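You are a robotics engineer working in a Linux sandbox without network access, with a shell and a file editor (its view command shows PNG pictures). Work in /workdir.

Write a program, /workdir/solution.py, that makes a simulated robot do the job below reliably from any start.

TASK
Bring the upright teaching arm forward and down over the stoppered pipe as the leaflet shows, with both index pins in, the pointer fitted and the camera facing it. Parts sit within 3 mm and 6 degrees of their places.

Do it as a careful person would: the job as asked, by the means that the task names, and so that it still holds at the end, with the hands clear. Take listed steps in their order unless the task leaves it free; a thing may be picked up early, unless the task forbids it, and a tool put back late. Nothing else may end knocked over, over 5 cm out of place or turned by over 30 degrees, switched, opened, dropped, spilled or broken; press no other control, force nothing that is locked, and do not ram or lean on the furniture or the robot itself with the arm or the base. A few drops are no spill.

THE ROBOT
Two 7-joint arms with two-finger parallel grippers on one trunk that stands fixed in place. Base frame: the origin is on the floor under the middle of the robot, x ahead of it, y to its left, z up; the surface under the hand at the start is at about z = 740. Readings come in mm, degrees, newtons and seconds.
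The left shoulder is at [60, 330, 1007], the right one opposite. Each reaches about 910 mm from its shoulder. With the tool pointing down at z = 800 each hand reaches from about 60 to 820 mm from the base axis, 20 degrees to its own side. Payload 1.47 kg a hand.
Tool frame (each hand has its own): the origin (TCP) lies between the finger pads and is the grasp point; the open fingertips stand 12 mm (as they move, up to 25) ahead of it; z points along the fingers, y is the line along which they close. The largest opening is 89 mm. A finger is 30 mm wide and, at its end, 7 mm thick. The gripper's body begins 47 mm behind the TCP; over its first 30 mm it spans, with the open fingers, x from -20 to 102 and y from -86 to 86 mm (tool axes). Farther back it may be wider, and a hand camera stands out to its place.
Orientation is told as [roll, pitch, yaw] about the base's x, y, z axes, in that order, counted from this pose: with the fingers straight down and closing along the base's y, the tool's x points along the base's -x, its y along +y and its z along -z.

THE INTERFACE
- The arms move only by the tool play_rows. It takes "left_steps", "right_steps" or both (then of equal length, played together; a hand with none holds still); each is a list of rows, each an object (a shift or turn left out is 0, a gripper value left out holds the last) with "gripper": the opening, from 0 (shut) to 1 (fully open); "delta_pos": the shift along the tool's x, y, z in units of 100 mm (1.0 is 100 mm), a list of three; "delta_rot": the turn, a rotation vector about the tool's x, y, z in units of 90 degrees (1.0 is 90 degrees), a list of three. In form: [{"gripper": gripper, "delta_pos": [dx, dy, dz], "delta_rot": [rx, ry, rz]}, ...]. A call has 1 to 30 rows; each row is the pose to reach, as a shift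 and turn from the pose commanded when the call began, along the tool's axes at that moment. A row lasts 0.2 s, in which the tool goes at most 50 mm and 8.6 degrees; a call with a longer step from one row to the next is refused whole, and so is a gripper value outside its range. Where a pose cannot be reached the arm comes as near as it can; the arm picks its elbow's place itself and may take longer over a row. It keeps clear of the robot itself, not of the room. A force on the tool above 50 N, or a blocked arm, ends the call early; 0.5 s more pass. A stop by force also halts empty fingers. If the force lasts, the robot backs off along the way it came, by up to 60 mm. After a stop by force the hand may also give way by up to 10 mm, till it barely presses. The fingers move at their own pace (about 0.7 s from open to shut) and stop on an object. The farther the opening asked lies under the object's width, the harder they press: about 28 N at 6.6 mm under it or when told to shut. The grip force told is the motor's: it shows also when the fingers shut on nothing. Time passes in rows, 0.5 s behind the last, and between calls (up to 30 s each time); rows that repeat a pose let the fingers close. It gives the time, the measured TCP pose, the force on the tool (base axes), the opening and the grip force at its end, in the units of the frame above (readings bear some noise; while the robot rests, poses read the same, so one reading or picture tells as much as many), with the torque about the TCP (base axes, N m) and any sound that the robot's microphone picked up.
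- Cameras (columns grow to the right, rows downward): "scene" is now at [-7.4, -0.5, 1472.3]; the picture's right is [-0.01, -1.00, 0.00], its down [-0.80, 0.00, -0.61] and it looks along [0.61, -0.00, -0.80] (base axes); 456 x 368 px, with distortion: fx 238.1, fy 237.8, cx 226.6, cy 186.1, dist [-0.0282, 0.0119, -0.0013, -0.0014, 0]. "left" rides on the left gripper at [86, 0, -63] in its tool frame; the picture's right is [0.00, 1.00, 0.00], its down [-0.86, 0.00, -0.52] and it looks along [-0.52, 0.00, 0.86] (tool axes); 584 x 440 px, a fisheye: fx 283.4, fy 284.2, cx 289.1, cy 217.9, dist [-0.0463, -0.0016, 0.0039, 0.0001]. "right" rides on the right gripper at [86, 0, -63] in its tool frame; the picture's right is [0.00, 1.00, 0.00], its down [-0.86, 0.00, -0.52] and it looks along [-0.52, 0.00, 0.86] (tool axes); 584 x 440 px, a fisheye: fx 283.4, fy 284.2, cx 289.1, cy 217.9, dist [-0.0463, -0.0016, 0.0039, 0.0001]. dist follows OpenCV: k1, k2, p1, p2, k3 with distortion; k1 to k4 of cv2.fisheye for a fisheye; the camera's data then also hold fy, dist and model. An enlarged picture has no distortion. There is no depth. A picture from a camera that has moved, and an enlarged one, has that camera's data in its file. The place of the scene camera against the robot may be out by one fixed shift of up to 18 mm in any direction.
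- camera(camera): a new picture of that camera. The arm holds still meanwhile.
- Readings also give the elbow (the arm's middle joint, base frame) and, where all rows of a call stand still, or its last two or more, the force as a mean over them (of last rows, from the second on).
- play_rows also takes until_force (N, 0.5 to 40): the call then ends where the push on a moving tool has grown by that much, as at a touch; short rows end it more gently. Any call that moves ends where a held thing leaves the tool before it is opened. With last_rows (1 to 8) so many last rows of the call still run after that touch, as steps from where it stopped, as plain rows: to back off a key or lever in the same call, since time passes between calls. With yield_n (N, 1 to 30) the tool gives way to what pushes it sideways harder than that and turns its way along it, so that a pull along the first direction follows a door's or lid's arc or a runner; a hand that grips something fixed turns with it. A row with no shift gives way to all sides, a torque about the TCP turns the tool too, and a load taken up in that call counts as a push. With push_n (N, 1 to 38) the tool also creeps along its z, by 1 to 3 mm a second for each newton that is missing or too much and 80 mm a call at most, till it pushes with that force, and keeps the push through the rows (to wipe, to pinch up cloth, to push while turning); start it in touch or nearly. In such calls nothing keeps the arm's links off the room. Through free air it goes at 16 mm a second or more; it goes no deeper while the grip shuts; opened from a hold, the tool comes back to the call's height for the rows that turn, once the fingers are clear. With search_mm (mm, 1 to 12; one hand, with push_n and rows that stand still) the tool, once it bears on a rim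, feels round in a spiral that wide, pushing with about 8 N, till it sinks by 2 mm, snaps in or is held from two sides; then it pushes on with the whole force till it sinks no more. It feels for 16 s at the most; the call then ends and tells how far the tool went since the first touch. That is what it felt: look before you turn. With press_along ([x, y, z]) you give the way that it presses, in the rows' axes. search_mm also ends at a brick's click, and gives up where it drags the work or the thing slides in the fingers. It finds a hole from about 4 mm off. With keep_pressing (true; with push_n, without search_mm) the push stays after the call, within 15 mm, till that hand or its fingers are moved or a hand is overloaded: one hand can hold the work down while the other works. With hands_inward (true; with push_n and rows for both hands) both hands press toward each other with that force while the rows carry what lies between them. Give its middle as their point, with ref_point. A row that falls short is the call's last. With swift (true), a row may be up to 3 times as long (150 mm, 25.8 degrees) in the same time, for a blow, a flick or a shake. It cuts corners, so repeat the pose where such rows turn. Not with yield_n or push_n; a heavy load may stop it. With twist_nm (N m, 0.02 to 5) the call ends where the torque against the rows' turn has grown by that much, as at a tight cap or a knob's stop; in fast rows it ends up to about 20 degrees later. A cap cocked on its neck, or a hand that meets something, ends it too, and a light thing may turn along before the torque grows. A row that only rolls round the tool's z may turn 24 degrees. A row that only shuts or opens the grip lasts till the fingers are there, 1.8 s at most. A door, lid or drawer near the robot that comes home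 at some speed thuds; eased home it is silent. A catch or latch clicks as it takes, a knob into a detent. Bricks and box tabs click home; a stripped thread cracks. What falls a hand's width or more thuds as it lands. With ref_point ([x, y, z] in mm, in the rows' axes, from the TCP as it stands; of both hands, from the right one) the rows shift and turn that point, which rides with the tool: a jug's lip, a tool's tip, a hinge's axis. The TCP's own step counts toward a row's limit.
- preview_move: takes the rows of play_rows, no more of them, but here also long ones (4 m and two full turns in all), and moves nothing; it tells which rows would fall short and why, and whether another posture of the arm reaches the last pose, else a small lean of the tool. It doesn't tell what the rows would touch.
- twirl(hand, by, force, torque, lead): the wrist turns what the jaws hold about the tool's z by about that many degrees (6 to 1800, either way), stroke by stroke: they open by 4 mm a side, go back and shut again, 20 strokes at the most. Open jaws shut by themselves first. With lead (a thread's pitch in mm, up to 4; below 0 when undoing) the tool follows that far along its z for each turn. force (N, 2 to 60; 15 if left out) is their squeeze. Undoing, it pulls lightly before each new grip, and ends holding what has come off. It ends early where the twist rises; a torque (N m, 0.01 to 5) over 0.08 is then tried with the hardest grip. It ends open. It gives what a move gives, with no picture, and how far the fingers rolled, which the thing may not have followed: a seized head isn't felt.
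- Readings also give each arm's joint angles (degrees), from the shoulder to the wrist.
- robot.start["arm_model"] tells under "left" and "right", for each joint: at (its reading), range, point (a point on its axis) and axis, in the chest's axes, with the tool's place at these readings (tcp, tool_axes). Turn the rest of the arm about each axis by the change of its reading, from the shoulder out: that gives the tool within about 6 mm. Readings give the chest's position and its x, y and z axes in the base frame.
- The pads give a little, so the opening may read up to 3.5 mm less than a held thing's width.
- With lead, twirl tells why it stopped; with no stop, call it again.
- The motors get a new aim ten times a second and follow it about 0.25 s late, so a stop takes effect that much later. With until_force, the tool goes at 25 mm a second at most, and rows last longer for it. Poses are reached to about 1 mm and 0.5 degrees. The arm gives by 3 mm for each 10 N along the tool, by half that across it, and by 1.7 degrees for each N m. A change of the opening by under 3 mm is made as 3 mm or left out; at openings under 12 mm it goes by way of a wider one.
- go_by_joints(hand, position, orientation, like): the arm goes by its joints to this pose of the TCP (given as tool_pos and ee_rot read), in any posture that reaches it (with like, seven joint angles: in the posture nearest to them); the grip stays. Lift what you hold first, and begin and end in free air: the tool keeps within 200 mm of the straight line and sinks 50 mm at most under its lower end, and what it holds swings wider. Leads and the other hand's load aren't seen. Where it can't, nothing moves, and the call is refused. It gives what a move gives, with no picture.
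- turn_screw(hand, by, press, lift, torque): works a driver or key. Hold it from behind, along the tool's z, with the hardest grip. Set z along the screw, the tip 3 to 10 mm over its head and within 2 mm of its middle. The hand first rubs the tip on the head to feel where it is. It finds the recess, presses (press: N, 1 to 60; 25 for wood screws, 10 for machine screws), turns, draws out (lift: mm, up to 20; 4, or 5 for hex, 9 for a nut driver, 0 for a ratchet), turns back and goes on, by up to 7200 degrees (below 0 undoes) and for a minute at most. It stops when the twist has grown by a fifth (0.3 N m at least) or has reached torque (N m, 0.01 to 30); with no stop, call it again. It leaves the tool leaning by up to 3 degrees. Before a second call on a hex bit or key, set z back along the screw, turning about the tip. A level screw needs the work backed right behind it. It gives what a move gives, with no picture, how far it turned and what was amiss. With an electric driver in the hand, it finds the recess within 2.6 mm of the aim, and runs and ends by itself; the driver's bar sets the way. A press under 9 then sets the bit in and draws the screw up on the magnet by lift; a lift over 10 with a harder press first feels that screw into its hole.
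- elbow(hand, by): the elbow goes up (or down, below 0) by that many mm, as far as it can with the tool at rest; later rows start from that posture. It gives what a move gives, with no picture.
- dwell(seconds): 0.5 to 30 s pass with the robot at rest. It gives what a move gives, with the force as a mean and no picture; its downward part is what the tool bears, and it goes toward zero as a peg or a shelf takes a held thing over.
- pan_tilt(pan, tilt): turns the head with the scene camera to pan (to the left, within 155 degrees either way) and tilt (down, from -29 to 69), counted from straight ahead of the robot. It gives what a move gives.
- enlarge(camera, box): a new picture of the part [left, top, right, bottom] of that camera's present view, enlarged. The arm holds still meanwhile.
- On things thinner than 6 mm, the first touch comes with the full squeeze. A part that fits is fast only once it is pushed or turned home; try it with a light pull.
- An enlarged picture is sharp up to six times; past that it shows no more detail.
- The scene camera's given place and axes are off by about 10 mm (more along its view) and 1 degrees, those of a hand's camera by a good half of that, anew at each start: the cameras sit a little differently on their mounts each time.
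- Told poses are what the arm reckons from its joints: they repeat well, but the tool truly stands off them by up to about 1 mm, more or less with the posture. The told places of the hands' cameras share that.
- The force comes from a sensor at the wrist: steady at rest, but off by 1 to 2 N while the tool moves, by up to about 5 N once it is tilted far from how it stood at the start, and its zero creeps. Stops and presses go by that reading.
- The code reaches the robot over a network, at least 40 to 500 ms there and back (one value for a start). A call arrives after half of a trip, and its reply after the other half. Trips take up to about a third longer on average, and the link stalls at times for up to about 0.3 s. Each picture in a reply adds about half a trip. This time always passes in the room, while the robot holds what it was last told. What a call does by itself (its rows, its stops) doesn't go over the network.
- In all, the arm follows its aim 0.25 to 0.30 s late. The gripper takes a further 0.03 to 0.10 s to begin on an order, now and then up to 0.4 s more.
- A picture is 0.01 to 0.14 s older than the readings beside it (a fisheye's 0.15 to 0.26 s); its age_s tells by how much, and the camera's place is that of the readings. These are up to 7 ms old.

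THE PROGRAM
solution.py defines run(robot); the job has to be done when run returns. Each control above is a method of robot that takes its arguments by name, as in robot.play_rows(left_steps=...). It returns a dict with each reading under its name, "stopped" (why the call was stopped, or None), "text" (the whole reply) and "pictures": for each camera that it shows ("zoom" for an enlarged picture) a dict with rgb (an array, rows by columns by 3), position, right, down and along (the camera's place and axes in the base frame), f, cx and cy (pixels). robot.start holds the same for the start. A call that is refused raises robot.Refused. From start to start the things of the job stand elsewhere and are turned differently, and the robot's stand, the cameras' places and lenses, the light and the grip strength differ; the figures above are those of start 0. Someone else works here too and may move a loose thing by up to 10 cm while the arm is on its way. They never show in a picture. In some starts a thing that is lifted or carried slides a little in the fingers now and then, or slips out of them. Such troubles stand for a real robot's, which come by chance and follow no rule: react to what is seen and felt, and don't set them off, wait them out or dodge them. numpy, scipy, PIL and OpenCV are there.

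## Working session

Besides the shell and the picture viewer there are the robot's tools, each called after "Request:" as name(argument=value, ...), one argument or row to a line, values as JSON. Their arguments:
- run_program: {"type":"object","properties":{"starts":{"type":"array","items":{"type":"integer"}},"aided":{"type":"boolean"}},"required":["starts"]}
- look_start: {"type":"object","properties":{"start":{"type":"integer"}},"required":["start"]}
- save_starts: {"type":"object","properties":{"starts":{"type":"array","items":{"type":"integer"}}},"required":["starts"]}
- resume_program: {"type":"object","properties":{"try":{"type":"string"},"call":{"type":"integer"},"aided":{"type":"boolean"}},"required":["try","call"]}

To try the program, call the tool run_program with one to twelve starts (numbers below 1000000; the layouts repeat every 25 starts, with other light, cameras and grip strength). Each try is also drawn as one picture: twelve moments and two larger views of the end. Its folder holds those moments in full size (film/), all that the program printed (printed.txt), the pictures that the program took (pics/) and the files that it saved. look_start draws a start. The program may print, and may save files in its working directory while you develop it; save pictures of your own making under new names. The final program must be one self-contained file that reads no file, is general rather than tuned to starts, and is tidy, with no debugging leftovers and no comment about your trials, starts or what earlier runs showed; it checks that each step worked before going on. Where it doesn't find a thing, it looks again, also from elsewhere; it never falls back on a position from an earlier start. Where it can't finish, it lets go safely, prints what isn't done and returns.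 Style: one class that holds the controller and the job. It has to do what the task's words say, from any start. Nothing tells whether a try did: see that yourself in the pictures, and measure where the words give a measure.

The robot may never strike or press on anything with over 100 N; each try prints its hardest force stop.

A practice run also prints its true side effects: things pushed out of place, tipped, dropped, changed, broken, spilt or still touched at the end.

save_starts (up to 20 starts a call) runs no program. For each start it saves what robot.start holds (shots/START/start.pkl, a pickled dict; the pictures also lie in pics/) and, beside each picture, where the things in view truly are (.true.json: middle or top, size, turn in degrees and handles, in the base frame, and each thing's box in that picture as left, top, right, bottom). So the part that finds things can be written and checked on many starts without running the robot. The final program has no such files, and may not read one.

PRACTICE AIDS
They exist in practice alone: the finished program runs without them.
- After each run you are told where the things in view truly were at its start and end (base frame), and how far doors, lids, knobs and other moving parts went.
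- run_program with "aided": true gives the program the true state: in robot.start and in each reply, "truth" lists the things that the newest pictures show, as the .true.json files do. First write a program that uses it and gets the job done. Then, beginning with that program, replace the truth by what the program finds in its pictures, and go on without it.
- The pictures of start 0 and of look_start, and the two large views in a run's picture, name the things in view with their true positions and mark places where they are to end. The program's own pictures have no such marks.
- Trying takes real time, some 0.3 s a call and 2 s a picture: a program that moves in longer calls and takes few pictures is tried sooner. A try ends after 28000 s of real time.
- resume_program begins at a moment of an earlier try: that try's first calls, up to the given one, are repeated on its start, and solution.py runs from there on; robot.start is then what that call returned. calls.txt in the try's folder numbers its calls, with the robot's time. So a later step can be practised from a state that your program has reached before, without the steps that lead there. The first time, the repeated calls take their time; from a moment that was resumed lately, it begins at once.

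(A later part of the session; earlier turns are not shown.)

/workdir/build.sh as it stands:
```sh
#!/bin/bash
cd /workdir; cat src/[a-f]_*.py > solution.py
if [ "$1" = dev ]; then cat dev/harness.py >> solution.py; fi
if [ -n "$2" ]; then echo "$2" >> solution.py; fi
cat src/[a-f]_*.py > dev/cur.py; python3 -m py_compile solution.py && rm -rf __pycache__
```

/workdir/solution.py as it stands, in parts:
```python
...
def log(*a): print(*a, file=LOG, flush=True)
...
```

```bash
cd /workdir && sed -n 80,250p src/c_vision.py; sed -n 58,305p src/e_seeing.py
```

```text
        masks['dark'] = plain & (dim > 0.15) & (sunny - warm < 0.1 + 0.15 * dim) | masks['cyan']
        picture['masks'] = masks
    return picture['masks']


def blobs(mask):
    """Centre, area and pixels of each larger patch of a mask."""
    count, labels, stats, centres = cv2.connectedComponentsWithStats(mask.astype(np.uint8))
    return [(centres[k], stats[k, 4], labels == k) for k in range(1, count) if stats[k, 4] >= 15]


def likeness(picture, shapes, place, patch, valid):
    """How well a part at this place covers a patch of colour: 1 at best."""
    pixels = [project(picture, corners) for corners, _ in moved(place, shapes)]
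    rows, columns = patch.shape
    left, top = np.clip(np.vstack(pixels).min(0) - 6, 0, (columns - 1, rows - 1)).astype(int)
    right, bottom = np.clip(np.vstack(pixels).max(0) + 7, 1, (columns, rows)).astype(int)
    window = np.s_[top:bottom, left:right]
    label = np.zeros(patch[window].shape, np.uint8)
    facing = (picture['eye'][:3, 3] - place[:3, 3]) @ place[:3, 1] > 20
    for index, (corners, (_, colour)) in enumerate(zip(pixels, shapes)):
        if index < 2 or colour == 'cyan' and facing:
            hull = cv2.convexHull(np.clip((corners - (left, top)) * 8, -2e4, 2e4).astype(np.int32))
            cv2.fillConvexPoly(label, hull, {'plain': 1, 'cyan': 3}.get(colour, 2), shift=3)
    masks, seen = colour_masks(picture), valid[window]
    body, steel, lenses = label >= 2, (label == 1) & seen, (label == 3) & seen
    shared = np.count_nonzero(body & patch[window])
    score = shared / (np.count_nonzero(body & seen) + 0.5 * np.count_nonzero(body & ~seen)
                      + np.count_nonzero(patch) - shared)
    slack = 0.02 * np.count_nonzero(body) + 1
    bare = np.count_nonzero(steel & masks['mat'][window])
    score *= 1 - 0.4 * (bare + 0.3 * slack) / (np.count_nonzero(steel) + slack)
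    cyan = masks['cyan'][window] & patch[window]
    return score * (1 - 0.3 * np.count_nonzero(cyan ^ lenses) / (np.count_nonzero(cyan | lenses) + slack))


def refuted(pictures, bodies, kind, place):
    """Whether most pictures with a clear view of a part's place show none of its colour there."""
    points, votes = middle_of(kind, place) + box((-5, 0, 5), (-5, 0, 5), (-3, 3)), 0
    for picture in pictures:
        pixels = project(picture, points)
        if in_view(picture, pixels).all() and not any(
                hidden(picture['eye'][:3, 3], points, body, 3).any() for body in bodies + picture['fingers']):
            columns, rows = pixels.round().astype(int).T
            votes += 1 if colour_masks(picture)[PARTS[kind]['colour']][rows, columns].mean() > 0.15 else -1.5
    return votes < 0


def reversed_camera(pictures, place):
    """Whether the pictures show the mast camera's lenses on the other side than this place has them."""
    votes = 0
    for picture in pictures:
        facing = unit(picture['eye'][:3, 3] - middle_of('camera', place)) @ place[:3, 1]
        side, levels = np.sign(facing), []
        for xs, y in (((-15, -13, -11, 11, 13, 15), 12.8), ((-3, 0, 3), 11)):  # on the lenses, and between
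            pixels = project(picture, apply(place, box(xs, (y * side,), (58, 60, 62))))
            if abs(facing) > 0.15 and in_view(picture, pixels).all():
                columns, rows = pixels.round().astype(int).T
                levels.append(np.log(np.median(picture['soft'][rows, columns], 0) + 12) @ (-1, 2, 0))
        if len(levels) == 2:
            votes += facing * np.sign(levels[0] - levels[1] - 0.35)
    return votes < 0


def outline(picture, eye, shapes, bodies):
    """Marks along the visible outlines of shapes, each as a blend of two of their corners."""
    origin, marks, offset = eye[:3, 3], [], 0
    for index, (corners, colour) in enumerate(shapes):
        rays = corners - origin
        ahead = unit(rays.mean(0))
        if colour and (rays @ ahead).min() > 5:
            right = unit(np.cross(eye[:3, 1], ahead))
            flat = np.c_[rays @ right, rays @ np.cross(ahead, right)] / (rays @ ahead)[:, None]
            first = cv2.convexHull((flat * 1000).astype(np.float32), returnPoints=False).ravel()
            second = np.roll(first, -1)
            run = np.r_[0, np.cumsum(norm(flat[second] - flat[first], axis=1))] * picture['f']
            along = np.arange(3.5, run[-1], max(7, run[-1] / 200))
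            side = np.searchsorted(run, along) - 1
            marks.append(np.c_[first[side] + offset, second[side] + offset, np.full(len(side), index),
                               (along - run[side]) / (run[side + 1] - run[side])])
        offset += len(corners)
    marks = np.vstack(marks + [np.zeros((0, 4))])
    (first, second, shape), blend = marks[:, :3].astype(int).T, marks[:, 3:]
    corners = np.vstack([corners for corners, _ in shapes])
    edge = corners[second] - corners[first]
    points = corners[first] + blend * edge
    pixels = project(picture, points, eye)
    tangent = project(picture, points + 1e-3 * edge, eye) - pixels
    keep = in_view(picture, pixels)
    for index, body in enumerate(bodies + picture['fingers']):
        test = keep & (shape != index)
        if body and test.any():
            keep[test] = ~hidden(origin, points[test], body)
    found = dict(first=first, second=second, blend=blend, shape=shape, pixel=pixels,
                 normal=tangent[:, ::-1] * (1, -1) / (norm(tangent, axis=1)[:, None] + 1e-12),
                 size=norm(points - origin, axis=1) / picture['f'])
    return {key: values[keep] for key, values in found.items()}


def find_edges(picture, marks, shapes, reach):
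    """For each mark, the pixel of the best edge within reach across it, and whether there is one."""
    limit = np.maximum(reach / marks['size'], 1.5)[:, None]
    half = int(limit.max() * 2 + 8)
    steps = np.arange(-half, half + 1) / 2
    normal, profile = marks['normal'], 0
    for aside in (-1.5, 0, 1.5):
        start = marks['pixel'] + aside * normal[:, ::-1] * (1, -1)
        at = (start[:, None] + steps[:, None] * normal[:, None]).astype(np.float32)
        profile = profile + cv2.remap(picture['soft'], at, None, cv2.INTER_LINEAR,
                                      borderMode=cv2.BORDER_REPLICATE) / 3
    rise, steps = np.log((profile[:, :-6] + 12) / (profile[:, 6:] + 12)), steps[3:-3]
    tints = np.array([TINTS.get(shapes[index][1], (0, 0, 0)) for index in marks['shape']])
    contrast = np.where(tints.any(1)[:, None], np.einsum('nsc,nc->ns', rise, tints), abs(rise).max(2))
    peaks = (contrast >= np.roll(contrast, 1, 1)) & (contrast >= np.roll(contrast, -1, 1))
    merit = np.where(peaks & (abs(steps) <= limit), contrast * np.exp(-0.7 * (steps / limit) ** 2), -1)
    best = np.arange(len(merit)), merit.argmax(1)
    change = (profile[:, :-6] - profile[:, 6:])[best]
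    slope = np.maximum(np.einsum('nsc,nc->ns', profile[:, 2:-4] - profile[:, 4:-2], change), 0)
    shift = steps[best[1]]
    for _ in range(3):
        weight = (slope ** 2 + 1e-6) * np.exp(-(steps - shift[:, None]) ** 2 / 8)
        shift = weight @ steps / weight.sum(1)
    return marks['pixel'] + shift[:, None] * normal, (merit[best] > 0) & (contrast[best] > 0.13)


def fit_outlines(pictures, build, spread, reaches, eye_of=lambda x, picture: picture['eye'], x=None):
    """Finds the x, expected within spread of zero, for which build(x) lies on the pictures' edges.

    Gives x and, for each shape, how many of its marks lie on an edge and how many it has.
    """
    spread = np.array(spread, float)
    free = np.flatnonzero(spread)
    x = np.zeros(len(spread)) if x is None else x.copy()
    hits = shape = np.zeros(0, int)
    shapes = build(x)
    for reach in reaches:
        shapes = build(x)
        bodies = [solid(corners) for corners, _ in shapes]
        views = [(picture, outline(picture, eye_of(x, picture), shapes, bodies)) for picture in pictures]
        views = [(picture, marks) for picture, marks in views if len(marks['size'])]
        if not views:
            return x, np.zeros(len(shapes)), np.zeros(len(shapes))
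        for picture, marks in views:
            marks['edge'], marks['found'] = find_edges(picture, marks, shapes, reach)

        def misses(x):
            corners, out = np.vstack([corners for corners, _ in build(x)]), []
            for picture, m in views:
                points = corners[m['first']] * (1 - m['blend']) + corners[m['second']] * m['blend']
                off = project(picture, points, eye_of(x, picture)) - m['edge']
                out.append((off * m['normal']).sum(1) * m['size'])
            return np.concatenate(out)

        found, size, shape = (np.concatenate([marks[key] for _, marks in views])
                              for key in ('found', 'size', 'shape'))
        miss, step = misses(x), np.zeros(len(free))
        slopes = np.array([(misses(x + probe) - miss) / 0.01 for probe in np.eye(len(x))[free] * 0.01]).T
        for _ in range(12):
            outlying = (miss + slopes @ step) / np.maximum(max(reach / 4, 0.3), size / 2)
            weight = found / (1 + outlying ** 2) ** 2 / np.maximum(size, 0.15) ** 2 / 5
            step = -np.linalg.solve(slopes.T @ (weight[:, None] * slopes) + np.diag(spread[free] ** -2),
                                    slopes.T @ (weight * miss) + x[free] / spread[free] ** 2)
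        x[free] += step
        hits = found & (abs(miss + slopes @ step) < np.maximum(0.5, 0.8 * size))
    return x, np.bincount(shape, hits, len(shapes)), np.bincount(shape, minlength=len(shapes))


            yaw = np.degrees(np.arctan2(line[1], line[0]) - np.arctan2(SOCKET[1], SOCKET[0]))
            if abs(norm(line) - norm(SOCKET)) < 25 and abs(yaw) < 45:
                guesses.append(pose((*socket, TABLE), turn(Z, yaw)) @ pose((-SOCKET[0], -SOCKET[1], 0)))
        for guess in guesses:
            x, hits, marks = fit_outlines([picture], lambda x: kit_shapes(guess @ nudge(x), self.angles),
                                          (10, 10, 10, 0.7, 0.7, 4), (12, 8, 5, 3, 2))
            best = max(best, (hits.sum() / (marks.sum() + 50), guess @ nudge(x)), key=lambda b: b[0])
        return best[1]

    def find_kit(self):
        """Finds the kit roughly, and then the leaflet behind it, with the head's camera."""
        for pan, tilt in ((0, 50), (15, 45), (-15, 45), (40, 50), (-40, 50), (0, 62)):
            self.call('pan_tilt', pan=pan, tilt=tilt)
            reply = self.call('enlarge', camera='scene', box=[130, 90, 330, 270])
            picture = self.develop('scene', reply['pictures']['zoom'])
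            seen = self.spot_kit(picture)
            if seen is not None:
                self.kit = levelled(seen)
                picture['eye'] = self.kit @ inv(seen) @ picture['eye']
                return self.find_leaflet([picture], (100, 180, 12), (5, 20, 3))
        raise RuntimeError('the teaching arm was not found')

    def find_leaflet(self, pictures, reach, step):
        """Moves the leaflet, within a reach in x, y and yaw, to where its foot best parts it from the mat."""
        line = box((0,), np.arange(-300, 301, 12), (0,))
        marks = np.vstack([line + across for across in ((3, 0, 6), (12, 0, 22), (-5, 0, 0))])
        signs = np.where((marks[:, 2] > 0) & (abs(marks[:, 1]) < 210), -1, 1)
        places = [self.leaflet_place @ pose((x, y, 0), turn(Z, yaw))
                  for x, y, yaw in product(*(np.arange(-r, r + 1, s) for r, s in zip(reach, step)))]
        points, scores = np.vstack([apply(self.kit @ place, marks) for place in places]), 0
        self.leaflet = []
        for picture in pictures:
            votes = (colour_masks(picture)['mat'] * 2 - 1) * self.open_view(picture, 0)
            pixels = project(picture, points)
            seen = in_view(picture, pixels)
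            columns, rows = (pixels * seen[:, None]).round().astype(int).T
            scores += (votes[rows, columns] * seen).reshape(len(places), -1) @ signs
        if scores.max() > 20:
            self.leaflet_place = places[scores.argmax()]
        self.leaflet = moved(self.kit @ self.leaflet_place, LEAFLET)

    def calibrate(self):
        """Fits the kit's pose and both hand cameras' mounts to pictures from several sides."""
        ring, disc, pictures = (20, -190, 15), (-22, 0, 85), []
        views = {'right': [((0, -150, 40), 0, 45, 400), ((0, -60, 110), 0, 80, 330), (disc, 0, 75, 200),
                           (ring, -70, 31, 165), ((0, -170, 20), -180, 15, 270), (ring, -250, 31, 165),
                           ((0, -150, 40), -270, 45, 330)],
                 'left': [((0, -70, 60), 5, 45, 400), ((0, -60, 110), 15, 75, 330), (disc, 15, 50, 200),
                          (ring, 70, 31, 165), ((0, -170, 12), 170, 15, 260), (ring, 250, 31, 165),
                          ((0, -20, 50), 275, 40, 370)]}
        for hand in views:
            self.use(hand)
            for view in views[hand]:
                if not self.look_from(*view):
                    continue
                if view[0] in (ring, disc):
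                    pictures += self.zoom((apply(self.kit, view[0]), 150))
                    continue
                picture = self.snap()
                seen = self.spot_kit(picture)
                if seen is not None:
                    pictures.append(dict(picture, seen=seen))
                    self.reconcile(pictures)
            if sum(picture['camera'] == hand and 'seen' in picture for picture in pictures) < 2:
                raise RuntimeError(f'the {hand} hand did not get a good look at the teaching arm')
        if self.reconcile(pictures, (5, 3, 2, 1.5, 1)) < 0.5:
            raise RuntimeError('the pictures do not agree on where the teaching arm is')
        pictures = [dict(p, eye=p['tool'] @ self.eye[p['camera']]) for p in pictures]
        self.find_leaflet(pictures, (15, 200, 6), (5, 20, 3))
        self.find_leaflet(pictures, (6, 20, 3), (2, 4, 1))
        self.survey(*pictures)

    def centring(self, hand, pictures):
        """The sideways shift of a hand's camera that puts the TCP midway between the open pads."""
        def pads(x):
            pad = box((-14.5 - x[4], 14.5 + x[4]), (45.3 + x[3], 53.3 + x[3]), (-26, 12))
            return [(pad * (1, side, 1), 'dark') for side in (1, -1)]

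        views = [dict(p, fingers=[]) for p in pictures if p['camera'] == hand and 'seen' in p]
        x, _, _ = fit_outlines(views, pads, (3, 2, 3, 1, 0.5), (4, 2.5, 1.5, 0.8),
                               lambda x, _: pose(x[:3]) @ self.eye[hand])
        return (self.eye[hand] @ inv(self.told_eye[hand]))[1, 3] + x[1]

    def reconcile(self, pictures, reaches=()):
        """Finds the kit's pose and the mounts that explain where each picture shows the kit.

        With reaches it goes on to the pictures' edges, allowing for the arm's own small error in
        each, and gives the share of the kit's outlines that lies on them.
        """
        guess, pictures = levelled(self.kit), [dict(p, slot=18 + 3 * k) for k, p in enumerate(pictures)]
        spread = np.r_[(20, 20, 1, 0, 0, 5) + (4, 4, 4, 0.5, 0.5, 0.5) * 2, np.full(3 * len(pictures), 0.4)]
        landmarks = np.vstack([box((-60, 60), (-220, 40), (PLATE,)), [(0, 0, 100)]])

        def mount_of(x, hand):
            return nudge(x[6 + 6 * HANDS.index(hand):]) @ self.told_eye[hand]

        def eye_of(x, picture):
            return pose(x[picture['slot']:][:3]) @ picture['tool'] @ mount_of(x, picture['camera'])

        def misses(scaled):
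            x = scaled * spread
            return np.concatenate([scaled] + [
                (project(p, apply(guess @ nudge(x), landmarks), eye_of(x, p))
                 - project(p, apply(p['seen'], landmarks))).ravel() for p in pictures if 'seen' in p])

        x = least_squares(misses, np.zeros(len(spread)), loss='soft_l1', f_scale=2, ftol=1e-4).x * spread
        if reaches:
            x[[7, 13]], spread[[7, 13]] = [self.centring(hand, pictures) for hand in HANDS], 0
        x, hits, marks = fit_outlines(pictures, lambda x: kit_shapes(guess @ nudge(x), self.angles),
                                      spread, reaches, eye_of, x)
        self.kit, self.eye = guess @ nudge(x), {hand: mount_of(x, hand) for hand in HANDS}
        self.leaflet = moved(self.kit @ self.leaflet_place, LEAFLET)
        return hits.sum() / (marks.sum() + 1)

    def open_view(self, picture, height):
        """Which pixels show this height over the bench with nothing known in the way."""
        rows, columns = picture['rgb'].shape[:2]
        grid = np.dstack(np.meshgrid(np.arange(2, columns, 4), np.arange(2, rows, 4)))
        pixels = grid.reshape(-1, 2)
        points = on_level(picture, pixels, self.kit[2, 3] + height)
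        free = in_view(picture, pixels) & within(apply(inv(self.kit), points), BENCH)
        for body in solids(self.scenery()) + picture['fingers']:
            free[free] = ~hidden(picture['eye'][:3, 3], points[free], body, 2, 0)
        free = free.reshape(grid.shape[:2]).astype(np.uint8)
        return cv2.resize(free, (columns, rows), interpolation=cv2.INTER_NEAREST) > 0

    def guesses(self, picture, kind, centre):
        """For each way that a part may rest with its body at this pixel: the odds and its likely poses."""
        floors = [(0, BENCH), (PLATE, ON_PLATE)]
        if kind == 'pointer':  # its knob may jut out over the plate's edge, or it may lie on its holder
            floors[1] = PLATE, np.add(ON_PLATE, [[-45], [45]])
            for corners, _ in moved(inv(self.kit), self.holder):
                floors.append((28, (corners.min(0)[:2] - 20, corners.max(0)[:2] + 20)))
        if kind == 'stopper' and 'pipe' in self.fitted:  # on the pipe's rim, or in its mouth
            floors += [(PLATE + top, np.add(RING, [[-half], [half]])) for top, half in ((36, 16), (28, 4))]
        for (pitch, roll, odds), (floor, bounds) in product(PARTS[kind]['rests'], floors):
            rest = pose(Z * (self.kit[2, 3] + floor)) @ resting(kind, pitch, roll)
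            middle = on_level(picture, centre, middle_of(kind, rest)[2])[0]
            if floor and (kind, pitch) == ('pointer', 0):  # it stands only in its holder
                continue
            if within(apply(inv(self.kit), middle), bounds):
                yaws = range(0, 360, 360 if pitch % 180 == 0 and kind != 'camera' else 15)
                yield odds, [pose(middle * (1, 1, 0), turn(Z, yaw)) @ rest for yaw in yaws]

    def possible(self, kind, place):
        """Whether a part at this place would stay out of the bench, and out of the plate if it is on it."""
        place = inv(self.kit) @ place
        corners = corners_of(kind, place)
        over = within(corners, ON_PLATE) & within(middle_of(kind, place), ON_PLATE)
        return (corners[:, 2] > PLATE * over - 3).all()

    def wanted(self):
        """The kinds of the parts that are not fitted yet, each with their number."""
        return Counter(kind for name, (kind, _, _) in SEATS.items() if name not in self.fitted)

    def detect(self, picture):
        """(score, kind, place) of the parts that the patches of colour in a picture may be."""
        masks, found = colour_masks(picture), []
        low, high = self.open_view(picture, 15), self.open_view(picture, 85)
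        origin = picture['eye'][:3, 3]
        width = max(3, round(4.5 * picture['f'] / (origin[2] - self.kit[2, 3])))
        brush = cv2.getStructuringElement(cv2.MORPH_ELLIPSE, (width | 1, width | 1))
        for kind in self.wanted():
            part = PARTS[kind]
            valid = high if kind == 'pointer' else high | low if kind == 'stopper' else low
            mask = cv2.morphologyEx((masks[part['colour']] & valid).astype(np.uint8), cv2.MORPH_CLOSE, brush)
            for centre, area, patch in blobs(cv2.morphologyEx(mask, cv2.MORPH_OPEN, brush)):
                distance = norm(on_level(picture, centre, self.kit[2, 3] + 15) - origin)
                if not 150 < area * (distance / picture['f']) ** 2 < 3500:
                    continue
                for odds, places in self.guesses(picture, kind, centre):
                    scores = [likeness(picture, part['shapes'], place, patch, valid) for place in places]
                    found.append((odds * max(scores) - distance / 4000, kind, places[np.argmax(scores)]))
        bodies = solids(self.scenery())

        def in_the_open(middle):
            return (clearance(middle, bodies) > 3
                    and not any(hidden(origin, middle[None], body, 0)[0] for body in bodies))

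        return [(score, kind, place) for score, kind, place in sorted(found, key=lambda guess: -guess[0])
                if score > 0.2 and self.possible(kind, place) and in_the_open(middle_of(kind, place))]

    def survey(self, *pictures):
        """Brings the list of loose parts, and the pointer's holder, up to date with pictures."""
        bodies = solids(self.scenery())
        self.loose = [old for old in self.loose if not refuted(pictures, bodies, *old[1:])]
        found = [(*guess, picture) for picture in pictures for guess in self.detect(picture)]
        for score, kind, place, picture in sorted(found, key=lambda guess: -guess[0]):
            middle, best, others = middle_of(kind, place), 0.35, []
            sight = unit(middle - picture['eye'][:3, 3])
            for old in self.loose:
                off = middle_of(*old[1:]) - middle
                alike = PARTS[old[1]]['colour'] == PARTS[kind]['colour']
                if norm(np.cross(off, sight) if alike else off) < 16:
                    best = max(best, old[0])
                else:
                    others.append(old)
            if [old[1] for old in others].count(kind) >= self.wanted()[kind]:
                score *= 0.6  # the kit has no more of these
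            if (score > best and all(norm(middle - spot) > 20 for spot in self.phantoms)
                    and not refuted(pictures, bodies, kind, place)):
                self.loose = others + [(score, kind, place)]
                if kind == 'pointer' and place[2, 2] > 0.9:
                    self.find_holder(picture, place)

    def forget(self, middle):
        self.loose = [old for old in self.loose if norm(middle_of(*old[1:]) - middle) >= 20]

    def find_holder(self, picture, pointer):
        """Turns the holder about the pointer that stands in it till its top shows least of the mat."""
        top = box((-18, 0, 18), range(-15, 86, 10), (28,))
        mat = np.where(self.open_view(picture, 0), colour_masks(picture)['mat'], 0.5)

        def bare(place):
            points = apply(place, top)
            pixels, over = project(picture, points), within(apply(inv(self.kit), points), ON_PLATE)
            seen = in_view(picture, pixels)
            columns, rows = pixels[seen].round().astype(int).T
            return mat[rows, columns].sum() + 0.5 * (~seen).sum() + over.sum()

        places = [pose((*pointer[:2, 3], self.kit[2, 3]), turn(Z, yaw)) for yaw in range(0, 360, 4)]
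        self.holder = moved(min(places, key=bare), HOLDER)

    def refine(self, pictures, things=(), kit_spread=KIT_FIXED, reaches=(5, 3, 1.5, 0.8), but=()):
        """Fits the kit and some things, each (kind, place, frame, spread in that frame), to pictures."""
        def unpack(x):
            return self.kit @ nudge(x), self.angles + x[6:9], [
                frame @ nudge(x[9 + 6 * k:]) @ inv(frame) @ place
                for k, (_, place, frame, _) in enumerate(things)]

        def build(x):
            kit, angles, places = unpack(x)
            shapes = [shape for thing, place in zip(things, places)
                      for shape in moved(place, PARTS[thing[0]]['shapes'])]
            shapes += [(corners, colour if any(kit_spread) else None)
                       for corners, colour in kit_shapes(kit, angles)]
            return shapes + self.fitted_shapes(kit, angles, but)

        spread = np.concatenate([kit_spread, *(thing[3] for thing in things)])
        x, hits, marks = fit_outlines(pictures, build, spread, reaches)
        groups = [PARTS[thing[0]]['shapes'] for thing in things] + [BASE] + LINKS
        starts = np.cumsum([0] + [len(shapes) for shapes in groups[:-1]])
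        return Fit(*unpack(x), np.add.reduceat(hits, starts) / (np.add.reduceat(marks, starts) + 5))
```

```bash
cd /workdir && ./build.sh && grep -n -i -E "truth|open\(|pickle|debug|start [0-9]|earlier run|trial" solution.py; awk 'length>110' solution.py | wc -l; wc -l solution.py; python3 -m pyflakes solution.py 2>&1 | head
```

```text
1189:        def in_the_open(middle):
1194:                if score > 0.2 and self.possible(kind, place) and in_the_open(middle_of(kind, place))]
0
1884 solution.py
python3.13: No module named pyflakes
```

Request:
run_program(
  starts=[12,13,14,15,16],
)

```text
start 12: the program ran to its end; ended at 871 s after 573 calls; force stops 0; side effects: none; picture: runs/051_start12/film.png
truly, at the start (base frame, mm): index pin middle [500.0, 52.0, 748.0], turned -106.0 degrees; index pin middle [489.0, -38.0, 748.0], turned -100.0 degrees; practice pipe middle [444.0, 341.0, 758.0], turned -89.0 degrees; pipe stopper middle [431.0, 206.0, 748.0], turned 65.0 degrees; mast camera middle [442.0, -107.0, 752.0], turned 2.0 degrees; teach pointer middle [620.0, -188.0, 797.0], turned -76.0 degrees; teaching wrist middle [627.0, 160.0, 1039.0], turned to -0.0 degrees (shut -10.0, open 95.0); teaching forearm middle [657.0, 160.0, 973.0], turned to -0.0 degrees (shut -10.0, open 95.0); teaching upper arm middle [628.0, 160.0, 896.0], turned to -0.0 degrees (shut -10.0, open 55.0); tool holder middle [653.0, -180.0, 754.0], turned -77.0 degrees
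truly, at the end (base frame, mm): index pin middle [601.0, 141.0, 845.0], turned -90.0 degrees; index pin middle [634.0, 60.0, 895.0], turned -90.0 degrees; practice pipe middle [623.0, -4.0, 770.0], turned -89.0 degrees; pipe stopper middle [623.0, -4.0, 788.0], turned 65.0 degrees; mast camera middle [668.0, -54.0, 787.0], turned -90.0 degrees; teach pointer middle [623.0, -5.0, 852.0], turned -78.0 degrees; yellow hose plug middle [468.0, -509.0, 747.0], turned 90.0 degrees
truly, parts that move: teaching wrist turns from -10 (shut) to 95 (open) degrees: -0 at the start, -0 to 69.4 on the way, 69.4 at the end; teaching forearm turns from -10 (shut) to 95 (open) degrees: -0 at the start, -0 to 71.7 on the way, 69.9 at the end; teaching upper arm turns from -10 (shut) to 55 (open) degrees: -0 at the start, -0.1 to 40.5 on the way, 40.5 at the end
Trying again: the camera slipped out of the fingers.
Trying again: the camera lies out of reach.
The teaching arm is set up.

start 13: the program ran to its end; ended at 617 s after 353 calls; force stops 0; side effects: none; picture: runs/051_start13/film.png
truly, at the start (base frame, mm): index pin middle [504.0, 60.0, 748.0], turned -73.0 degrees; index pin middle [502.0, -61.0, 748.0], turned -65.0 degrees; practice pipe middle [636.0, 320.0, 758.0], turned 116.0 degrees; pipe stopper middle [573.0, 165.0, 748.0], turned 150.0 degrees; mast camera middle [506.0, -349.0, 752.0], turned -29.0 degrees; teach pointer middle [453.0, -208.0, 797.0], turned -81.0 degrees; teaching wrist middle [627.0, 60.0, 1039.0], turned to -0.0 degrees (shut -10.0, open 95.0); teaching forearm middle [657.0, 60.0, 973.0], turned to -0.0 degrees (shut -10.0, open 95.0); teaching upper arm middle [628.0, 60.0, 896.0], turned to -0.0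 degrees (shut -10.0, open 55.0); tool holder middle [487.0, -203.0, 754.0], turned -81.0 degrees
truly, at the end (base frame, mm): index pin middle [601.0, 40.0, 845.0], turned -90.0 degrees; index pin middle [634.0, -39.0, 895.0], turned -90.0 degrees; practice pipe middle [624.0, -105.0, 770.0], turned 56.0 degrees; pipe stopper middle [624.0, -105.0, 788.0], turned 151.0 degrees; mast camera middle [668.0, -154.0, 787.0], turned -90.0 degrees; teach pointer middle [623.0, -104.0, 853.0], turned -79.0 degrees
truly, parts that move: teaching wrist turns from -10 (shut) to 95 (open) degrees: -0 at the start, -0 to 70.5 on the way, 70.5 at the end; teaching forearm turns from -10 (shut) to 95 (open) degrees: -0 at the start, -0 to 70.1 on the way, 70.1 at the end; teaching upper arm turns from -10 (shut) to 55 (open) degrees: -0 at the start, -0 to 40.4 on the way, 40.1 at the end
The fingers missed the pipe.
The teaching arm is set up.

start 14: the program ran to its end; ended at 467 s after 321 calls; force stops 0; side effects: none; picture: runs/051_start14/film.png
truly, at the start (base frame, mm): index pin middle [476.0, 13.0, 748.0], turned -81.0 degrees; index pin middle [499.0, -99.0, 748.0], turned -115.0 degrees; practice pipe middle [443.0, 124.0, 758.0], turned -172.0 degrees; pipe stopper middle [512.0, 143.0, 748.0], turned 83.0 degrees; mast camera middle [420.0, -91.0, 752.0], turned 173.0 degrees; teach pointer middle [517.0, -260.0, 797.0], turned -66.0 degrees; teaching wrist middle [627.0, 60.0, 1039.0], turned to -0.0 degrees (shut -10.0, open 95.0); teaching forearm middle [657.0, 60.0, 973.0], turned to -0.0 degrees (shut -10.0, open 95.0); teaching upper arm middle [628.0, 60.0, 896.0], turned to -0.0 degrees (shut -10.0, open 55.0);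 tool holder middle [548.0, -246.0, 754.0], turned -66.0 degrees
truly, at the end (base frame, mm): index pin middle [601.0, 41.0, 845.0], turned -90.0 degrees; index pin middle [634.0, -40.0, 895.0], turned -90.0 degrees; practice pipe middle [623.0, -105.0, 770.0], turned 159.0 degrees; pipe stopper middle [623.0, -105.0, 788.0], turned 68.0 degrees; mast camera middle [668.0, -154.0, 787.0], turned -93.0 degrees; teach pointer middle [623.0, -105.0, 853.0], turned -57.0 degrees
truly, parts that move: teaching wrist turns from -10 (shut) to 95 (open) degrees: -0 at the start, -0 to 70.2 on the way, 70.2 at the end; teaching forearm turns from -10 (shut) to 95 (open) degrees: -0 at the start, -0 to 69.7 on the way, 69.7 at the end; teaching upper arm turns from -10 (shut) to 55 (open) degrees: -0 at the start, -0 to 40.5 on the way, 40.5 at the end
The teaching arm is set up.

start 15: the program ran to its end; ended at 529 s after 336 calls; force stops 0; side effects: none; picture: runs/051_start15/film.png
truly, at the start (base frame, mm): index pin middle [473.0, 158.0, 748.0], turned -93.0 degrees; index pin middle [437.0, 38.0, 748.0], turned -88.0 degrees; practice pipe middle [596.0, 443.0, 758.0], turned -25.0 degrees; pipe stopper middle [594.0, 239.0, 748.0], turned -88.0 degrees; mast camera middle [538.0, -291.0, 752.0], turned -15.0 degrees; teach pointer middle [666.0, -121.0, 797.0], turned -81.0 degrees; teaching wrist middle [627.0, 160.0, 1039.0], turned to -0.0 degrees (shut -10.0, open 95.0); teaching forearm middle [657.0, 160.0, 973.0], turned to -0.0 degrees (shut -10.0, open 95.0); teaching upper arm middle [628.0, 160.0, 896.0], turned to -0.0 degrees (shut -10.0, open 55.0)
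truly, at the end (base frame, mm): index pin middle [600.0, 140.0, 845.0], turned -90.0 degrees; index pin middle [634.0, 60.0, 895.0], turned -90.0 degrees; practice pipe middle [622.0, -5.0, 770.0], turned -9.0 degrees; pipe stopper middle [622.0, -5.0, 788.0], turned -68.0 degrees; mast camera middle [668.0, -55.0, 787.0], turned -90.0 degrees; teach pointer middle [623.0, -5.0, 853.0], turned -78.0 degrees; yellow hose plug middle [468.0, -509.0, 747.0], turned 90.0 degrees
truly, parts that move: teaching wrist turns from -10 (shut) to 95 (open) degrees: -0 at the start, -0.2 to 69.6 on the way, 69.4 at the end; teaching forearm turns from -10 (shut) to 95 (open) degrees: -0 at the start, -0 to 70.3 on the way, 69.7 at the end; teaching upper arm turns from -10 (shut) to 55 (open) degrees: -0 at the start, -0 to 40.4 on the way, 40.4 at the end
The teaching arm is set up.

start 16: the program ran to its end; ended at 568 s after 342 calls; force stops 0; side effects: none; picture: runs/051_start16/film.png
truly, at the start (base frame, mm): index pin middle [573.0, 197.0, 748.0], turned -85.0 degrees; index pin middle [470.0, -88.0, 748.0], turned -70.0 degrees; practice pipe middle [714.0, -27.0, 758.0], turned 57.0 degrees; pipe stopper middle [464.0, 6.0, 748.0], turned -46.0 degrees; mast camera middle [537.0, -216.0, 752.0], turned 86.0 degrees; teach pointer middle [654.0, -194.0, 797.0], turned -86.0 degrees; teaching wrist middle [627.0, 110.0, 1039.0], turned to -0.0 degrees (shut -10.0, open 95.0); teaching forearm middle [657.0, 110.0, 973.0], turned to -0.0 degrees (shut -10.0, open 95.0); teaching upper arm middle [628.0, 110.0, 896.0], turned to -0.0 degrees (shut -10.0, open 55.0); tool holder middle [688.0, -192.0, 754.0], turned -86.0 degrees
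truly, at the end (base frame, mm): index pin middle [601.0, 90.0, 845.0], turned -90.0 degrees; index pin middle [634.0, 10.0, 895.0], turned -90.0 degrees; practice pipe middle [622.0, -56.0, 770.0], turned 58.0 degrees; pipe stopper middle [622.0, -56.0, 788.0], turned -46.0 degrees; mast camera middle [668.0, -104.0, 787.0], turned -90.0 degrees; teach pointer middle [623.0, -55.0, 853.0], turned -78.0 degrees
truly, parts that move: teaching wrist turns from -10 (shut) to 95 (open) degrees: -0 at the start, -2.4 to 70 on the way, 69.5 at the end; teaching forearm turns from -10 (shut) to 95 (open) degrees: -0 at the start, -3 to 70.7 on the way, 69.8 at the end; teaching upper arm turns from -10 (shut) to 55 (open) degrees: -0 at the start, -1.2 to 40.3 on the way, 40.3 at the end
The teaching arm is set up.
```

View /workdir/runs/051_start16/film.png

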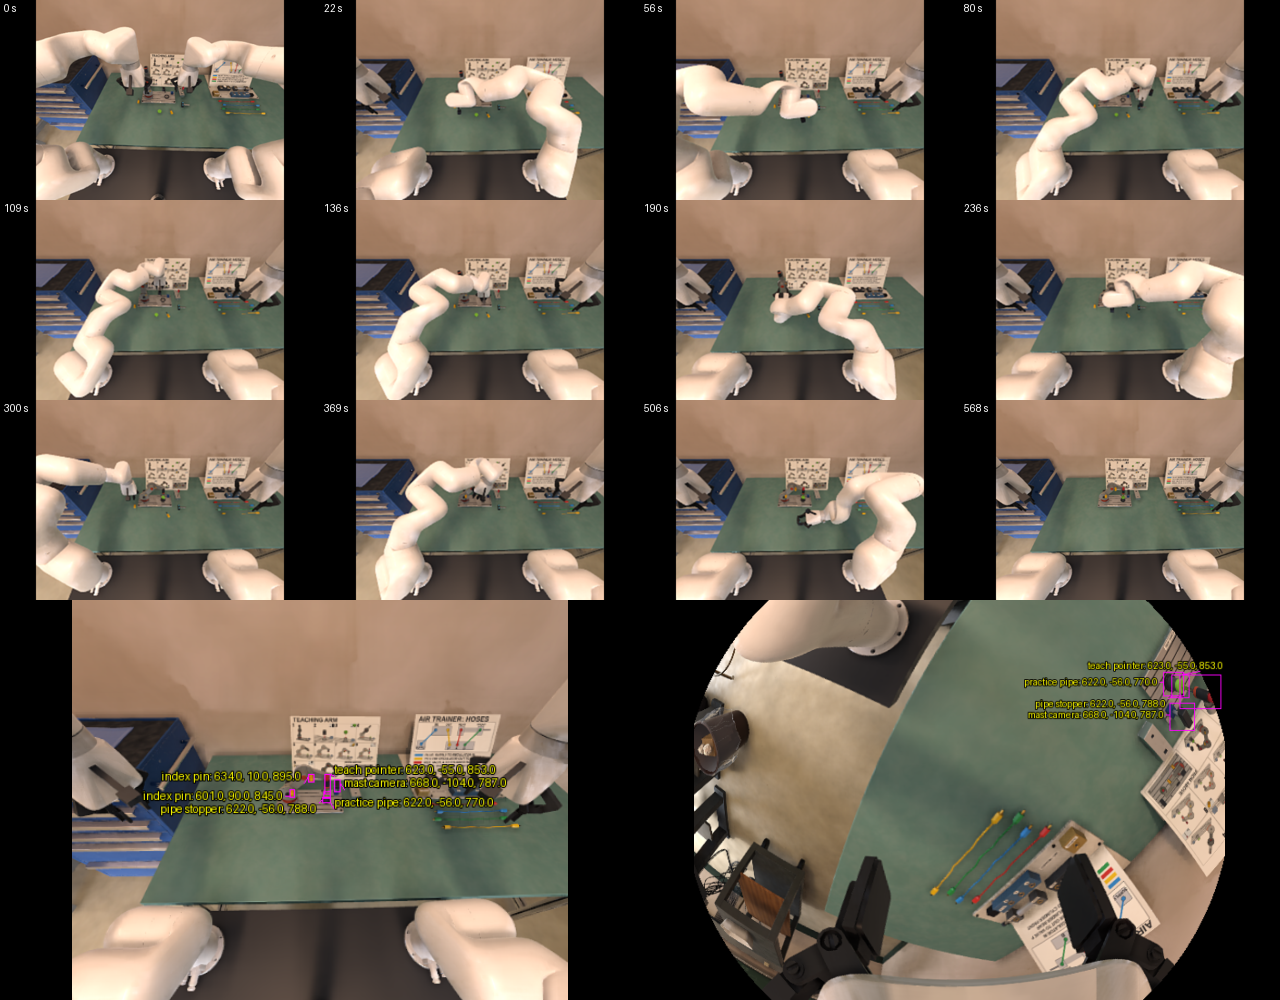

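View /workdir/runs/051_start12/film.png

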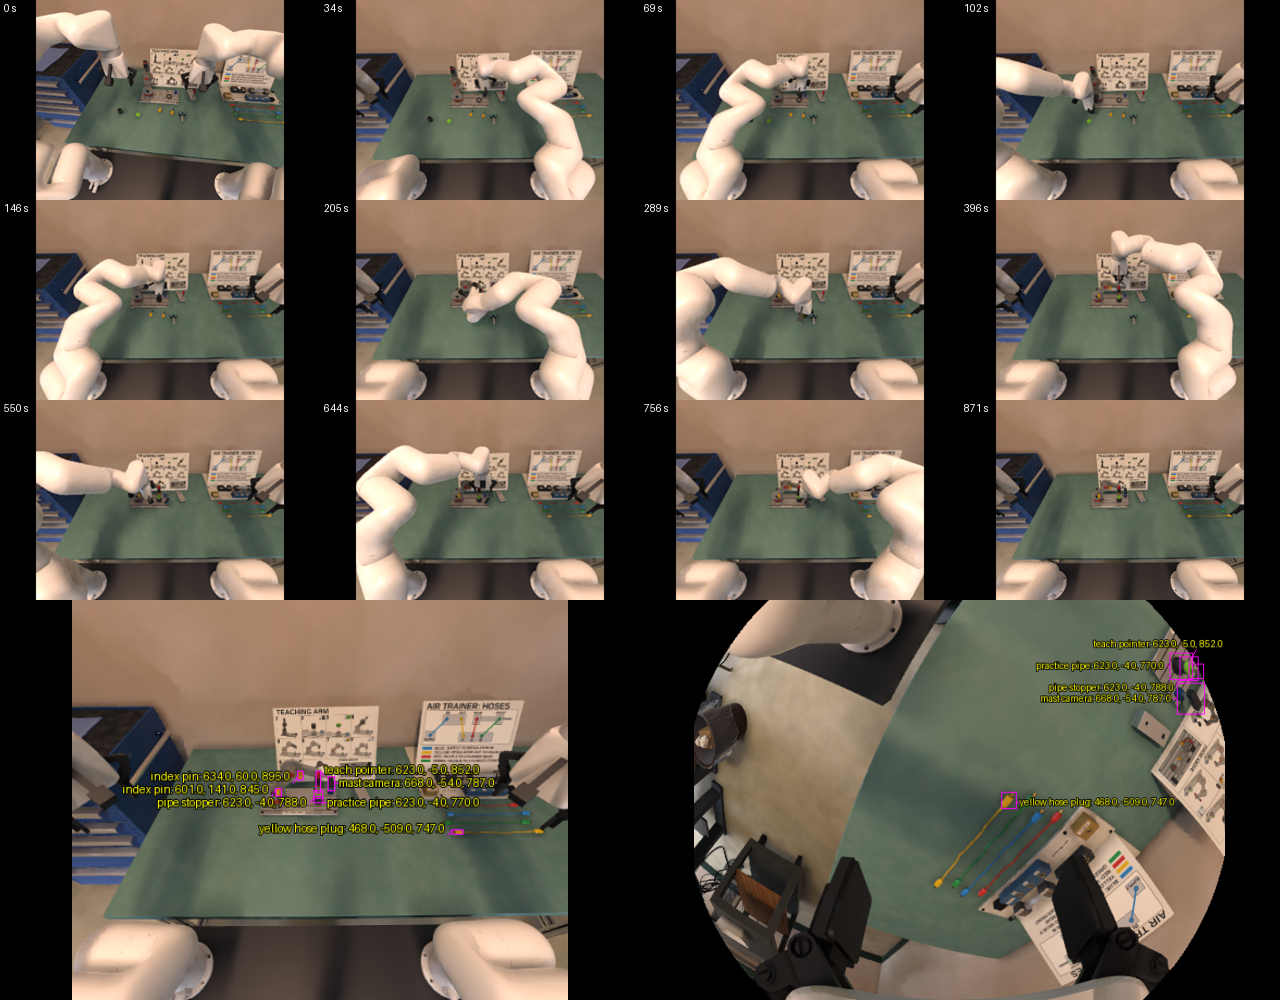

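```bash
cd /workdir && cp solution.py dev/fallback_051.py && cat > dev/track.py <<'X'

class Track(Dev):
    last = None
    def call(self, control, **a):
        r = super().call(control, **a)
        if control in ('play_rows', 'go_by_joints') and self.n > TRACK_FROM:
            t = self.robot.camera(camera='scene')['truth']; self.n += 1
            now = {x['name'].split()[1]: x['now'] for x in t if x['name'].startswith('teaching') and 'now' in x}
            if any(abs(v) > 0.2 for v in now.values()): log('   MOVED', now)
        return r
    def steps(self): return super().steps()[:3]
def make(robot): return Track(robot)
X
./build.sh dev "TRACK_FROM=48" && cat dev/track.py >> solution.py
```

```text
(no output)
```

Request:
run_program(
  starts=[16],
  aided=true,
)

```text
start 16: the program ran to its end; ended at 198 s after 153 calls; force stops 0; side effects: none; picture: runs/052_start16/film.png
truly, at the start (base frame, mm): index pin middle [573.0, 197.0, 748.0], turned -85.0 degrees; index pin middle [470.0, -88.0, 748.0], turned -70.0 degrees; practice pipe middle [714.0, -27.0, 758.0], turned 57.0 degrees; pipe stopper middle [464.0, 6.0, 748.0], turned -46.0 degrees; mast camera middle [537.0, -216.0, 752.0], turned 86.0 degrees; teach pointer middle [654.0, -194.0, 797.0], turned -86.0 degrees; teaching wrist middle [627.0, 110.0, 1039.0], turned to -0.0 degrees (shut -10.0, open 95.0); teaching forearm middle [657.0, 110.0, 973.0], turned to -0.0 degrees (shut -10.0, open 95.0); teaching upper arm middle [628.0, 110.0, 896.0], turned to -0.0 degrees (shut -10.0, open 55.0); tool holder middle [688.0, -192.0, 754.0], turned -86.0 degrees
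truly, at the end (base frame, mm): index pin middle [573.0, 197.0, 748.0], turned -85.0 degrees; index pin middle [470.0, -88.0, 748.0], turned -70.0 degrees; practice pipe middle [623.0, -55.0, 770.0], turned 57.0 degrees; pipe stopper middle [623.0, -55.0, 788.0], turned -46.0 degrees; mast camera middle [537.0, -216.0, 752.0], turned 86.0 degrees; teach pointer middle [654.0, -194.0, 797.0], turned -86.0 degrees
truly, parts that move: teaching wrist turns from -10 (shut) to 95 (open) degrees: -0 at the start, -0 to -0 on the way, -0 at the end; teaching forearm turns from -10 (shut) to 95 (open) degrees: -0 at the start, -0 to -0 on the way, -0 at the end; teaching upper arm turns from -10 (shut) to 55 (open) degrees: -0 at the start, -0 to -0 on the way, -0 at the end
The teaching arm is set up.
real 91s, robot 198s, 153 calls
```

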